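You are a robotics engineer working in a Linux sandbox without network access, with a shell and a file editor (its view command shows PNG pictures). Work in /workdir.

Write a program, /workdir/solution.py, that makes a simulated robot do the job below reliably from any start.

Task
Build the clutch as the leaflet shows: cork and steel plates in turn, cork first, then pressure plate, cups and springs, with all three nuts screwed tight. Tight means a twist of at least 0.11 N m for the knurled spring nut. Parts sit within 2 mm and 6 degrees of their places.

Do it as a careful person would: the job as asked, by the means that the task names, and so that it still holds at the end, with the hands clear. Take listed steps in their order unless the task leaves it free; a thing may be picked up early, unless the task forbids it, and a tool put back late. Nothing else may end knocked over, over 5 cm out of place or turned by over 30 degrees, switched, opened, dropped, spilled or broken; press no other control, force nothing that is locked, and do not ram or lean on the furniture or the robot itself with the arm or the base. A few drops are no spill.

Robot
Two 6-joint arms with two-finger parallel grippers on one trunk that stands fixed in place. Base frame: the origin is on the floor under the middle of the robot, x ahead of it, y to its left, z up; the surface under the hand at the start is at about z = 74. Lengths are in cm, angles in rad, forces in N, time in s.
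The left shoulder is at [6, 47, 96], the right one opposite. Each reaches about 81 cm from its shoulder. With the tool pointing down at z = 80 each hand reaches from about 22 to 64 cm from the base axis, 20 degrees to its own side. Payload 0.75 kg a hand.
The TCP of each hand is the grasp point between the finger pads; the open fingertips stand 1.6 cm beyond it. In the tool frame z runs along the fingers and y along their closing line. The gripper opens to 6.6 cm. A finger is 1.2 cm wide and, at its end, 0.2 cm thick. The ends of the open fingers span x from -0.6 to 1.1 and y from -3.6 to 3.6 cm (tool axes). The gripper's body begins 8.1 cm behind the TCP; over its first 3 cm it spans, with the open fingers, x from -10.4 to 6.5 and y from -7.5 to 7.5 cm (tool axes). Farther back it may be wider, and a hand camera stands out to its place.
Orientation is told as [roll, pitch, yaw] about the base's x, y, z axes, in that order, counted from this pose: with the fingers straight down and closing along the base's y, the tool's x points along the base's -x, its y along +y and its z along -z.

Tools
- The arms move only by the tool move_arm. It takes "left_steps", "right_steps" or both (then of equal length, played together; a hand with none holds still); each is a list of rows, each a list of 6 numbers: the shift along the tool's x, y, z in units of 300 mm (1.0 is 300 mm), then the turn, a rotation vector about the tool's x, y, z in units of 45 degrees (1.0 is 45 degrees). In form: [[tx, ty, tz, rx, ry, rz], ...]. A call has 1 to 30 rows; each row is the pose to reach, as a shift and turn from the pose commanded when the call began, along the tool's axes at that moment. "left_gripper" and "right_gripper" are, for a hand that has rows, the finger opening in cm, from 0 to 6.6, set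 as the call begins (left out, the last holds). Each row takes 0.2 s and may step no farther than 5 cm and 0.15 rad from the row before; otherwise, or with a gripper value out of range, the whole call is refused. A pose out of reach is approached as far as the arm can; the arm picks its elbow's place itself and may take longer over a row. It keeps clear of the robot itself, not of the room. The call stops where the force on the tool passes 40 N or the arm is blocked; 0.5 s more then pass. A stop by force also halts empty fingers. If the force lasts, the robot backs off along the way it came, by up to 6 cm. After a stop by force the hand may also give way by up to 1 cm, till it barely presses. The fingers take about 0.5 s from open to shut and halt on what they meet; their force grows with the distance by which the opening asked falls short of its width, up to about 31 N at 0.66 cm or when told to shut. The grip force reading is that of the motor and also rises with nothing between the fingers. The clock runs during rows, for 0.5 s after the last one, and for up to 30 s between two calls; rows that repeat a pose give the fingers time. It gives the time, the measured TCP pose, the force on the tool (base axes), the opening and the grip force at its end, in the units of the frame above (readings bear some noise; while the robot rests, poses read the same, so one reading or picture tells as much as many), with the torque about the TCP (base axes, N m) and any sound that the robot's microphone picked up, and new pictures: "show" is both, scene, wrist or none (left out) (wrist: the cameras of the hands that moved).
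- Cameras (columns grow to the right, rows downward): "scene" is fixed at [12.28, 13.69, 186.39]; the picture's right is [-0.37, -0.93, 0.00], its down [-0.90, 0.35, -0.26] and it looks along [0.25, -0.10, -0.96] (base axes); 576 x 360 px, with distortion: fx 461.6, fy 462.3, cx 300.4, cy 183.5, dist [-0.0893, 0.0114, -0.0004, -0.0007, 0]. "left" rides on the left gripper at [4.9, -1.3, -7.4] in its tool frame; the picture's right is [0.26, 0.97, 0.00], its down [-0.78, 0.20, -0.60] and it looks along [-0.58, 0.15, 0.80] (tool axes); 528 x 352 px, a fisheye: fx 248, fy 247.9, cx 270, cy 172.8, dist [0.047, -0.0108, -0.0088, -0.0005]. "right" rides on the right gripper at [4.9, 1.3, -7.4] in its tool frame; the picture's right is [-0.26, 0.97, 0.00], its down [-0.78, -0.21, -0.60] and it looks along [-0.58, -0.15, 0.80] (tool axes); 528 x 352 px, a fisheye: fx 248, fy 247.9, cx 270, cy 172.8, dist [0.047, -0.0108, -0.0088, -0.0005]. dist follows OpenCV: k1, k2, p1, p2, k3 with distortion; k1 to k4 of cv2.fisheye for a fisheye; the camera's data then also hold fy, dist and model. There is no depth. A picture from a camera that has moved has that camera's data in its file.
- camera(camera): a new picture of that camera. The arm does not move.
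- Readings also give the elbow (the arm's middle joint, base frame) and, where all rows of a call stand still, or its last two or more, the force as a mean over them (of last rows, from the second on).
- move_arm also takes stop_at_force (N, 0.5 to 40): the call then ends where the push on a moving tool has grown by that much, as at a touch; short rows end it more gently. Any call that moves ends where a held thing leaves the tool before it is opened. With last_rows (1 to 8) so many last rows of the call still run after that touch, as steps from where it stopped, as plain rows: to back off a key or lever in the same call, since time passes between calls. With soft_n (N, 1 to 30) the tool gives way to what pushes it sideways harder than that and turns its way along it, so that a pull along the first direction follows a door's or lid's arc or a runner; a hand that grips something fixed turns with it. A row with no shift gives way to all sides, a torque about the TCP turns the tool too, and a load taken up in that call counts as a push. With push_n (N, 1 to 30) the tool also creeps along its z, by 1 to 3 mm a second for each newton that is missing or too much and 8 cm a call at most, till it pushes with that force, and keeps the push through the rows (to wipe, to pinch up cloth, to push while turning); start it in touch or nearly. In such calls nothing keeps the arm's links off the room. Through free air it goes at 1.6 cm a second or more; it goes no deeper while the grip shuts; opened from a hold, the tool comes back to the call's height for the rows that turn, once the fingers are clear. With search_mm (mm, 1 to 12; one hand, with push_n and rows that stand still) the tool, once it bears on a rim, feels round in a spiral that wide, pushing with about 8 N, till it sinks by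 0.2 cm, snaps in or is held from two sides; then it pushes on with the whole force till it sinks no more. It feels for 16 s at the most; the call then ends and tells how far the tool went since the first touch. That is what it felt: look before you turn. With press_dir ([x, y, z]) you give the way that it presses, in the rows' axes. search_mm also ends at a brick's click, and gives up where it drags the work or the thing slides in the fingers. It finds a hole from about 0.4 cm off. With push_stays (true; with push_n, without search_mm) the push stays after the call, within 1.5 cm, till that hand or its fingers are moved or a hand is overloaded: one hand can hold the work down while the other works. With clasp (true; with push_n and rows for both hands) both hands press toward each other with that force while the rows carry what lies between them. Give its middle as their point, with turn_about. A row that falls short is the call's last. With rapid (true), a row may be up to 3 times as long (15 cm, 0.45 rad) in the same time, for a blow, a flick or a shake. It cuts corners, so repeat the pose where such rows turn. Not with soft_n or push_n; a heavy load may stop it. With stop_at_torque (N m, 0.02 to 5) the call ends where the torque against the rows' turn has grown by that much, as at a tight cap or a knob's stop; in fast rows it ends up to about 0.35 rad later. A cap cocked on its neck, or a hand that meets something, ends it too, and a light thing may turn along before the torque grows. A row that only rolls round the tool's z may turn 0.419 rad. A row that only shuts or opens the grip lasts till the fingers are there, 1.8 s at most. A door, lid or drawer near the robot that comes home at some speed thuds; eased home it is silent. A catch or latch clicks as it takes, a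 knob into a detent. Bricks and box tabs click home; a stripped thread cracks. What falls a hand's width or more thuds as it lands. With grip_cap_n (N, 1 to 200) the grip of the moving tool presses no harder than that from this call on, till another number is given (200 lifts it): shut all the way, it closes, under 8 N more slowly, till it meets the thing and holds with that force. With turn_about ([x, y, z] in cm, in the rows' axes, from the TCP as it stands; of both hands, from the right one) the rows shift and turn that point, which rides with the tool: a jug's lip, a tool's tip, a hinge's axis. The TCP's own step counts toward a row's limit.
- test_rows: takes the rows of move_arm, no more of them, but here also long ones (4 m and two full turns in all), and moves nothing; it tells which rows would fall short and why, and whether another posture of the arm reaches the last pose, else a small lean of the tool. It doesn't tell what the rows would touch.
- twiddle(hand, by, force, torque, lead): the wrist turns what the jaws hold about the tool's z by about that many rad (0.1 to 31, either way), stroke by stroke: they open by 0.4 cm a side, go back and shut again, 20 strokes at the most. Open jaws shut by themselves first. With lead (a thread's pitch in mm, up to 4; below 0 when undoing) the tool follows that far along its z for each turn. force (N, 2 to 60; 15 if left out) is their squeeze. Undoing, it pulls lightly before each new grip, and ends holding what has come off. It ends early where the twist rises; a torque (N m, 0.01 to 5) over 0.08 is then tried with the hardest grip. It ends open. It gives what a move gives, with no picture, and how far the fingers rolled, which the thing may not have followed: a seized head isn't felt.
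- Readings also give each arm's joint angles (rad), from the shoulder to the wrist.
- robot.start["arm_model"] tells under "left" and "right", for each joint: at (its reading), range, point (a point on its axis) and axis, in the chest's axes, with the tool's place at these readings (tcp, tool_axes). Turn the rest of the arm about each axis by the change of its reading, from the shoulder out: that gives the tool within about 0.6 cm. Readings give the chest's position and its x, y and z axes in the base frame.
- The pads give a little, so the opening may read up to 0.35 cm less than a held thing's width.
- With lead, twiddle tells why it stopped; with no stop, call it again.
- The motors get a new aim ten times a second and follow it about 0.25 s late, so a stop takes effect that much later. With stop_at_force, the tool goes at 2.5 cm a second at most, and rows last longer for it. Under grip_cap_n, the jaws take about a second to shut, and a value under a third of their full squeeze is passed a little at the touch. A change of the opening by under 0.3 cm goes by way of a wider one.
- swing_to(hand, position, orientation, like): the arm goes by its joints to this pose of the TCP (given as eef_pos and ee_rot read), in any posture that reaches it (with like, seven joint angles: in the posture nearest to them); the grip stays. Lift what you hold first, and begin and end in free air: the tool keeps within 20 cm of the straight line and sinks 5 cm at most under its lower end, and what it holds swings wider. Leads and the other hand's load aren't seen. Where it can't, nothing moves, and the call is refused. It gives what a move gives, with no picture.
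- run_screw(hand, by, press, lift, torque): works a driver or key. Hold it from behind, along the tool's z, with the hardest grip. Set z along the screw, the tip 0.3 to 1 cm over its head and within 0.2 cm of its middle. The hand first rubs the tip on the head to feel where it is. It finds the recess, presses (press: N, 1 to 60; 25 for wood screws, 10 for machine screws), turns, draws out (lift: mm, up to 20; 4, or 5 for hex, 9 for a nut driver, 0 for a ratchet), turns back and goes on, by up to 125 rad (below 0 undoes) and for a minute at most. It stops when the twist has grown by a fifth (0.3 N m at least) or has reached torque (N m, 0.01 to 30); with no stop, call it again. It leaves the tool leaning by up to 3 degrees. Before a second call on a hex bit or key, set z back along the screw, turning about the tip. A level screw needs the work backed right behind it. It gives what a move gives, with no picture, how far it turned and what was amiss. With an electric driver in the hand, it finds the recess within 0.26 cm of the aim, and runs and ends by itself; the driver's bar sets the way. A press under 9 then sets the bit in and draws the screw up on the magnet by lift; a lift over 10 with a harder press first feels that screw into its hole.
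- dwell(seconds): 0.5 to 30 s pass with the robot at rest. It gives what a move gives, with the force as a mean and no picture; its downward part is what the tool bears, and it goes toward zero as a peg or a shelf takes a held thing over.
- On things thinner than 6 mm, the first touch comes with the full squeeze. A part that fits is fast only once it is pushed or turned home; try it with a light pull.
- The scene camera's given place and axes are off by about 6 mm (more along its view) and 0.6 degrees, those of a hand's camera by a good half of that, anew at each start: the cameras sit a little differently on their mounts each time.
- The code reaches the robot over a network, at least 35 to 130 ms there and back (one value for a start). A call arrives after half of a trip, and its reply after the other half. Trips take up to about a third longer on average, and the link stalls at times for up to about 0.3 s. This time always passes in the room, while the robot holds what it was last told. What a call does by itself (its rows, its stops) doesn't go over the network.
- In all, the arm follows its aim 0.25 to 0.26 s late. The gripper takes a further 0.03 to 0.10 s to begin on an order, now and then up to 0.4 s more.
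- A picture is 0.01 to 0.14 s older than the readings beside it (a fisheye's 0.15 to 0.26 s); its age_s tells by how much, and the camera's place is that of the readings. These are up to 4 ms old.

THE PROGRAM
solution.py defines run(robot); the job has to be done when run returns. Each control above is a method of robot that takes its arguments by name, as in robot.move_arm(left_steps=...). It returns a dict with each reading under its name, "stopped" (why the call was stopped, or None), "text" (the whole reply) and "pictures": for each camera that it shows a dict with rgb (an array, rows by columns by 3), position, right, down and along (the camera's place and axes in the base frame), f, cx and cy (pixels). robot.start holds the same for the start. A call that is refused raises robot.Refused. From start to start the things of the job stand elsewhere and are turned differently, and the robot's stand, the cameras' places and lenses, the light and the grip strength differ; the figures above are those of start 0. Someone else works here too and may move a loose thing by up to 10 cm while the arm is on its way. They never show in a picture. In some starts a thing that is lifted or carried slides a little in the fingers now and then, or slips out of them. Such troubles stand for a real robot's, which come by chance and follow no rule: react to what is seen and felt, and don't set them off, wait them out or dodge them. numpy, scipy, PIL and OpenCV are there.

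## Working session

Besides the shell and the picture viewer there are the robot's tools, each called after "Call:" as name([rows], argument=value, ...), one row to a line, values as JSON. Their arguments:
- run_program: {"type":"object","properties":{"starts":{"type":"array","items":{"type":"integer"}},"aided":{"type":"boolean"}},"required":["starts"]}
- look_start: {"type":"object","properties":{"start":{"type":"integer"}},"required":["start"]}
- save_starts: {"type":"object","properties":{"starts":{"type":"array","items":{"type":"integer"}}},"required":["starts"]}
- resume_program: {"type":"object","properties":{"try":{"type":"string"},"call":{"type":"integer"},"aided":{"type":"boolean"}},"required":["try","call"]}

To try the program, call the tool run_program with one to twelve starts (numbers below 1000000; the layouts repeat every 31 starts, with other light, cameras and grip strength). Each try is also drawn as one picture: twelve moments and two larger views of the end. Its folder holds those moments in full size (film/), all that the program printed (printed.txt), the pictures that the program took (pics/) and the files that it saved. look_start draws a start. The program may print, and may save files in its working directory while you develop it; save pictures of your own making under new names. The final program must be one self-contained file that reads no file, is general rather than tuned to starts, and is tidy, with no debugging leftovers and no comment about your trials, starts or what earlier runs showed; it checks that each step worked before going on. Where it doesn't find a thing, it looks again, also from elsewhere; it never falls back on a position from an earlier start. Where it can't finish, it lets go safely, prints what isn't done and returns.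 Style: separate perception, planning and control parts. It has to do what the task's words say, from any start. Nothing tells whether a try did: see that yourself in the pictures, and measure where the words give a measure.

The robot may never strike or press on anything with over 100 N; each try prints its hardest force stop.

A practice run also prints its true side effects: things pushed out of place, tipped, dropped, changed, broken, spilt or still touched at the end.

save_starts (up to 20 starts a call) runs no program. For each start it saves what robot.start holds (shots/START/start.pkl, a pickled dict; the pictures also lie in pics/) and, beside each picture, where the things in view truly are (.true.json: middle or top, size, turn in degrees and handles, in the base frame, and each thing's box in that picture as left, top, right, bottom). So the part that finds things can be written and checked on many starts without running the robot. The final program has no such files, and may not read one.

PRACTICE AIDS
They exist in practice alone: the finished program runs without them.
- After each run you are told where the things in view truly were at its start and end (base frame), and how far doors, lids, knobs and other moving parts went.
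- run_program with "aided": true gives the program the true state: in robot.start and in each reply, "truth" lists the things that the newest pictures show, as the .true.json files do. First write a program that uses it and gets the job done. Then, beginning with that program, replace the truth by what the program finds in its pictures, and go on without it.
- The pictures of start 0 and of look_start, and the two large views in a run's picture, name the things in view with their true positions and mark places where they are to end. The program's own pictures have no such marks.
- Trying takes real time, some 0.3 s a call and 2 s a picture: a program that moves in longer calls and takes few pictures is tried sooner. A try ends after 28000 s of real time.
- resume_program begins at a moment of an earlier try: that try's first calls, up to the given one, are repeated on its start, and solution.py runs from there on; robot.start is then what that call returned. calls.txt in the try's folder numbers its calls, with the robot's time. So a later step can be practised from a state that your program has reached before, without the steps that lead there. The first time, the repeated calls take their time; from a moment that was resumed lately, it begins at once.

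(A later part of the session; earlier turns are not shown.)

```bash
cd /workdir && ls runs/; cat runs/015_start24/notes.txt | cut -c1-210 | sed -n 1,75p
```

```text
015_start23
015_start24
015_start26
016_start24
016_start26
016_start28
017_start24
017_start26
017_start28
018_start24
018_start26
018_start55
020_start0
020_start17
020_start21
020_start27
020_start30
020_start5
020_start7
020_start9
[19] 16 parts
[20] sight pressure plate [ 34.86 -13.21  76.77] yaw 153.1 lean 0.3 0.82 162 [ 0.08 -0.06 -0.11] ('TRUE', [35.0, -13.3, 77.3], -177.0, 0)
[20] MOVE pressure plate 2.20 left 29.999999999999996 True [0.  0.  6.3] yaw -30.0 lean 0.0 cpu 0.5
[22] sight pressure plate [ 35.24 -13.25  76.85] yaw 153.5 lean 0.2 0.78 139 [-0.36 -0.13  0.09] ('TRUE', [35.0, -13.3, 77.3], -177.0, 0)
[23] sight pressure plate [ 35.26 -13.28  76.85] yaw 153.4 lean 0.0 0.73 137 [-0.03  0.02 -0.01] ('TRUE', [35.0, -13.3, 77.3], -177.0, 0)
[25] pick miss [ 0.    0.05  0.16 -0.  ]
[26] gap 1.15 of 1.2 [-0.1   0.13  0.11 -0.  ]
[27] held [-0.22  0.03  0.08 -0.25 -0.14 -0.26] 0.79 101 [ 35.3  -13.31  80.56] yaw -86.3 lean 0.8 ('TRUE', [35.1, -13.4, 80.9], -177.0, 1)
[28] held [ 0.03  0.    0.   -0.15  0.03 -0.03] 0.71 102 [50.47 17.56 86.65] yaw -118.7 lean 0.9 ('TRUE', [50.7, 17.3, 87.0], 150.0, 1)
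[28]   in basket [ 0.46  0.   12.59] yaw -30.6 lean 0.8 0.51 71 [50.51 18.03 74.06] yaw -88.1 lean 0.3 ('TRUE', [50.7, 17.8, 78.3], -89.0, 0)
[32] held [ 0.   -0.    0.    0.07 -0.03  0.1 ] 0.68 101 [50.41 17.98 83.58] yaw -118.2 lean 0.6 ('TRUE', [50.6, 17.7, 83.9], 151.0, 1)
[32]   in basket [-0.   -0.12  9.58] yaw -29.8 lean 1.1 0.58 60 [50.62 18.01 74.  ] yaw -88.5 lean 0.6 ('TRUE', [50.7, 17.8, 78.3], -89.0, 0)
[33] lined [-0.    0.02 -0.05  0.01]
[37] held [ 0.01 -0.   -0.01 -0.03  0.14 -0.05] 0.67 102 [50.47 17.99 81.5 ] yaw -118.4 lean 0.6 ('TRUE', [50.7, 17.7, 81.8], 151.0, 1)
[37]   in basket [ 0.01 -0.04  7.46] yaw -29.9 lean 0.8 0.51 100 [50.59 18.04 74.04] yaw -88.5 lean 0.7 ('TRUE', [50.7, 17.8, 78.3], -89.0, 0)
[37] lined [ 0.04  0.01  0.1  -0.  ]
[38] insert miss [-0.1  -0.01 -0.25 -0.  ] [-3.8  2.8  6.8] drop 0.1
[40]   seat fits [0.55 0.55 0.54 0.54 0.55 0.55 0.55 0.55]
[40] LAID [0.03 0.01 6.4 ] yaw 90.3 lean 0.3 want [0.  0.  6.3] yaw 90.0 lean 0.0 0.65 139 ('TRUE', [50.8, 17.7, 80.8], 151.0, 0) ('TRUE', [50.7, 17.8, 78.3], -89.0, 0)
[41] sight spring cup [42.68 32.87 76.36] yaw 0.5 lean 0.0 0.69 40 [-0.03  0.1  -0.04] ('TRUE', [43.2, 32.7, 76.4], -123.0, 0)
[41] MOVE spring cup 0.25 left 0.0 True [0.   2.11 5.42] yaw 60.0 lean 0.0 cpu 1.0
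[42] sight spring cup [42.71 32.86 76.36] yaw 0.5 lean 0.1 0.67 50 [ 0.03 -0.01  0.  ] ('TRUE', [43.2, 32.7, 76.4], -123.0, 0)
[43] sight spring cup [42.75 32.89 76.38] yaw 0.5 lean 0.3 0.61 56 [0.05 0.03 0.01] ('TRUE', [43.2, 32.7, 76.4], -123.0, 0)
[46] pick miss [ 0.09 -0.02  0.17 -0.  ]
[47] gap 2.0 of 2.1 [ 0.17 -0.1   0.22 -0.01]
[48] held [ 0.08  0.03 -0.07 -1.65 -1.24  0.01] 0.57 48 [42.39 33.13 80.67] yaw -14.4 lean 2.3 ('TRUE', [42.9, 32.9, 80.6], -123.0, 2)
[49] held [-0.03  0.02  0.1  -0.35  0.1  -0.01] 0.57 49 [52.53 18.04 86.94] yaw -28.7 lean 0.6 ('TRUE', [52.8, 17.8, 86.9], -137.0, 1)
[49]   in basket [ 0.07  2.13 12.95] yaw 59.5 lean 0.3 0.52 219 [50.45 18.08 73.99] yaw -88.2 lean 0.3 ('TRUE', [50.7, 17.8, 78.3], -89.0, 0)
[52] held [ 0.03 -0.01 -0.06 -0.25  0.04 -0.  ] 0.59 48 [52.29 18.26 83.73] yaw -27.9 lean 1.4 ('TRUE', [52.5, 18.0, 83.6], -136.0, 3)
[52]   in basket [-0.14  1.83  9.68] yaw 60.1 lean 1.5 0.53 184 [50.53 18.07 74.04] yaw -88.0 lean 0.4 ('TRUE', [50.7, 17.8, 78.3], -89.0, 0)
[53] lined [-0.05  0.03  0.57 -0.  ]
[56] held [ 0.1  -0.05 -0.14  1.1   0.93  0.01] 0.61 48 [52.46 18.17 82.01] yaw -28.0 lean 1.2 ('TRUE', [52.8, 17.8, 81.8], -136.0, 2)
[56]   in basket [-0.06  1.97  7.91] yaw 60.1 lean 1.5 0.53 174 [50.55 18.09 74.09] yaw -88.1 lean 0.5 ('TRUE', [50.7, 17.8, 78.3], -89.0, 0)
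[60] lined [ 0.09 -0.05  0.69  0.  ]
[61] insert miss [-0.06  0.05  0.   -0.  ] [-2.2  1.5  6.6] drop 0.9534529546929988
[63]   seat fits [0.44 0.44 0.43 0.13 0.11 0.15 0.13 0.14 0.07 0.08 0.1 ]
[63] LAID [0.05 2.11 5.62] yaw -0.0 lean 0.3 want [0.   2.11 5.42] yaw 0.0 lean 0.0 0.71 40 ('TRUE', [52.9, 17.8, 79.6], -138.0, 0) ('TRUE', [50.7, 17.8, 78.3], -89.0, 0)
[64] sight spring cup [28.06 18.94 75.01] yaw 0.5 lean 0.0 0.80 40 [ 0.03 -0.01  0.01] ('TRUE', [28.4, 19.0, 75.0], 3.0, 0)
[64] MOVE spring cup 0.25 left 0.0 True [-1.83 -1.05  5.42] yaw 60.0 lean 0.0 cpu 1.1
[65] sight spring cup [28.09 19.02 74.99] yaw 0.5 lean 0.1 0.77 50 [ 0.03  0.08 -0.02] ('TRUE', [28.4, 19.0, 75.0], 3.0, 0)
[66] sight spring cup [28.14 18.99 74.95] yaw 0.5 lean 0.3 0.61 54 [ 0.05 -0.02 -0.04] ('TRUE', [28.4, 19.0, 75.0], 3.0, 0)
[69] pick miss [-0.05 -0.    0.05  0.  ]
[70] gap 1.99 of 2.1 [-0.07 -0.01  0.08  0.01]
[71] held [-0.04  0.02 -0.   -1.45 -0.51  0.  ] 0.60 49 [28.08 19.16 79.38] yaw -44.6 lean 1.7 ('TRUE', [28.4, 19.2, 79.4], 3.0, 1)
[72] held [-0.04  0.    0.09 -0.87 -0.24 -0.  ] 0.56 47 [49.37 19.91 86.89] yaw -28.3 lean 1.2 ('TRUE', [49.7, 19.7, 86.9], 20.0, 1)
[72]   in basket [-1.9  -1.03 12.92] yaw 60.1 lean 1.0 0.58 266 [50.47 18.05 73.97] yaw -88.4 lean 0.1 ('TRUE', [50.7, 17.8, 78.3], -89.0, 0)
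[77] held [ 0.01 -0.   -0.01 -0.34  0.05 -0.  ] 0.40 46 [49.23 19.78 84.13] yaw -28.5 lean 0.3 ('TRUE', [49.5, 19.5, 84.1], 19.0, 2)
[77]   in basket [-1.74 -1.19 10.15] yaw 60.0 lean 0.5 0.65 233 [50.5  18.06 73.98] yaw -88.4 lean 0.2 ('TRUE', [50.7, 17.8, 78.3], -89.0, 0)
[78] lined [-0.02  0.04  0.05  0.  ]
[81] held [ 0.13 -0.01 -0.13  0.34  1.9  -0.02] 0.53 45 [49.24 19.99 82.17] yaw -28.3 lean 2.2 ('TRUE', [49.6, 19.6, 82.0], 20.0, 1)
[81]   in basket [-1.93 -1.23  8.15] yaw 60.0 lean 2.4 0.67 222 [50.55 18.08 74.02] yaw -88.4 lean 0.2 ('TRUE', [50.7, 17.8, 78.3], -89.0, 0)
[82] lined [0.05 0.01 0.02 0.01]
[83] insert miss [-0.09  0.04 -0.07  0.  ] [-2.4  0.2  5.8] drop 0.7177528118304393
[85]   seat fits [0.42 0.42 0.4  0.38 0.16 0.17 0.13 0.1  0.13 0.11 0.05]
[85] LAID [-1.88 -0.96  5.65] yaw -0.0 lean 0.8 want [-1.83 -1.05  5.42] yaw 0.0 lean 0.0 0.69 40 ('TRUE', [49.8, 19.6, 79.6], 30.0, 3) ('TRUE', [50.7, 17.8, 78.3], -89.0, 0)
[86] sight spring cup [60.82 46.44 75.01] yaw 0.5 lean 0.2 0.53 50 [0.02 0.31 0.01] ('TRUE', [61.4, 45.9, 75.0], 43.0, 0)
[86] MOVE spring cup 0.35 left 0.0 True [ 1.83 -1.06  5.42] yaw 0.0 lean 0.0 cpu 1.2
[87] sight spring cup [60.83 46.43 75.01] yaw 0.5 lean 0.2 0.65 50 [ 0.01 -0.01  0.  ] ('TRUE', [61.4, 45.9, 75.0], 43.0, 0)
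[88] sight spring cup [60.88 46.47 75.01] yaw 0.5 lean 0.3 0.63 54 [ 0.05  0.03 -0.  ] ('TRUE', [61.4, 45.9, 75.0], 43.0, 0)
[90] pick miss [ 0.05 -0.01  0.25 -0.  ]
[91] gap 1.82 of 2.1 [ 0.05  0.1   0.34 -0.  ]
[92] held [ 0.    0.03 -0.16 -0.32 -0.89  0.  ] 0.60 39 [60.46 46.38 79.17] yaw 0.4 lean 0.5 ('TRUE', [61.1, 45.8, 79.0], 43.0, 1)
[93] held [ 0.03 -0.01 -0.06 -0.03 -0.17  0.  ] 0.79 38 [49.76 16.22 87.07] yaw -88.3 lean 0.9 ('TRUE', [50.1, 16.0, 87.0], -45.0, 1)
[93]   in basket [ 1.76 -0.7  13.2 ] yaw 0.1 lean 0.7 0.55 214 [50.45 18.03 73.88] yaw -88.4 lean 0.2 ('TRUE', [50.7, 17.8, 78.3], -89.0, 0)
[96] held [ 0.01 -0.01 -0.02  0.07  0.12  0.  ] 0.68 38 [49.52 16.1  84.06] yaw -88.5 lean 0.5 ('TRUE', [49.8, 15.9, 84.0], -46.0, 1)
[96]   in basket [ 1.9  -1.1  10.08] yaw -0.1 lean 0.4 0.53 164 [50.59 18.   73.97] yaw -88.4 lean 0.2 ('TRUE', [50.7, 17.8, 78.3], -89.0, 0)
[98] lined [-0.03  0.04  0.18  0.  ]
[101] held [ 0.01 -0.   -0.02  0.23  0.51  0.  ] 0.71 38 [49.55 16.11 83.44] yaw -88.7 lean 1.2 ('TRUE', [49.8, 15.9, 83.4], -46.0, 2)
[101]   in basket [ 1.97 -1.01  9.48] yaw -0.3 lean 1.4 0.55 164 [50.54 18.04 73.96] yaw -88.4 lean 0.5 ('TRUE', [50.7, 17.8, 78.3], -89.0, 0)
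[102] lined [-0.    0.02 -0.71  0.01]
[103] insert miss [ 0.05  0.   -0.08 -0.  ] [-0.9 -0.4 17.9] drop 1.1419945986203928
[105]   seat fits [0.42 0.44 0.18 0.12 0.12 0.14 0.15 0.13 0.07 0.06 0.08]
[105] LAID [ 1.75 -1.25  5.73] yaw 0.0 lean 1.8 want [ 1.83 -1.06  5.42] yaw 0.0 lean 0.0 0.72 40 ('TRUE', [49.6, 16.0, 79.6], -39.0, 3) ('TRUE', [50.7, 17.8, 78.3], -89.0, 0)
```

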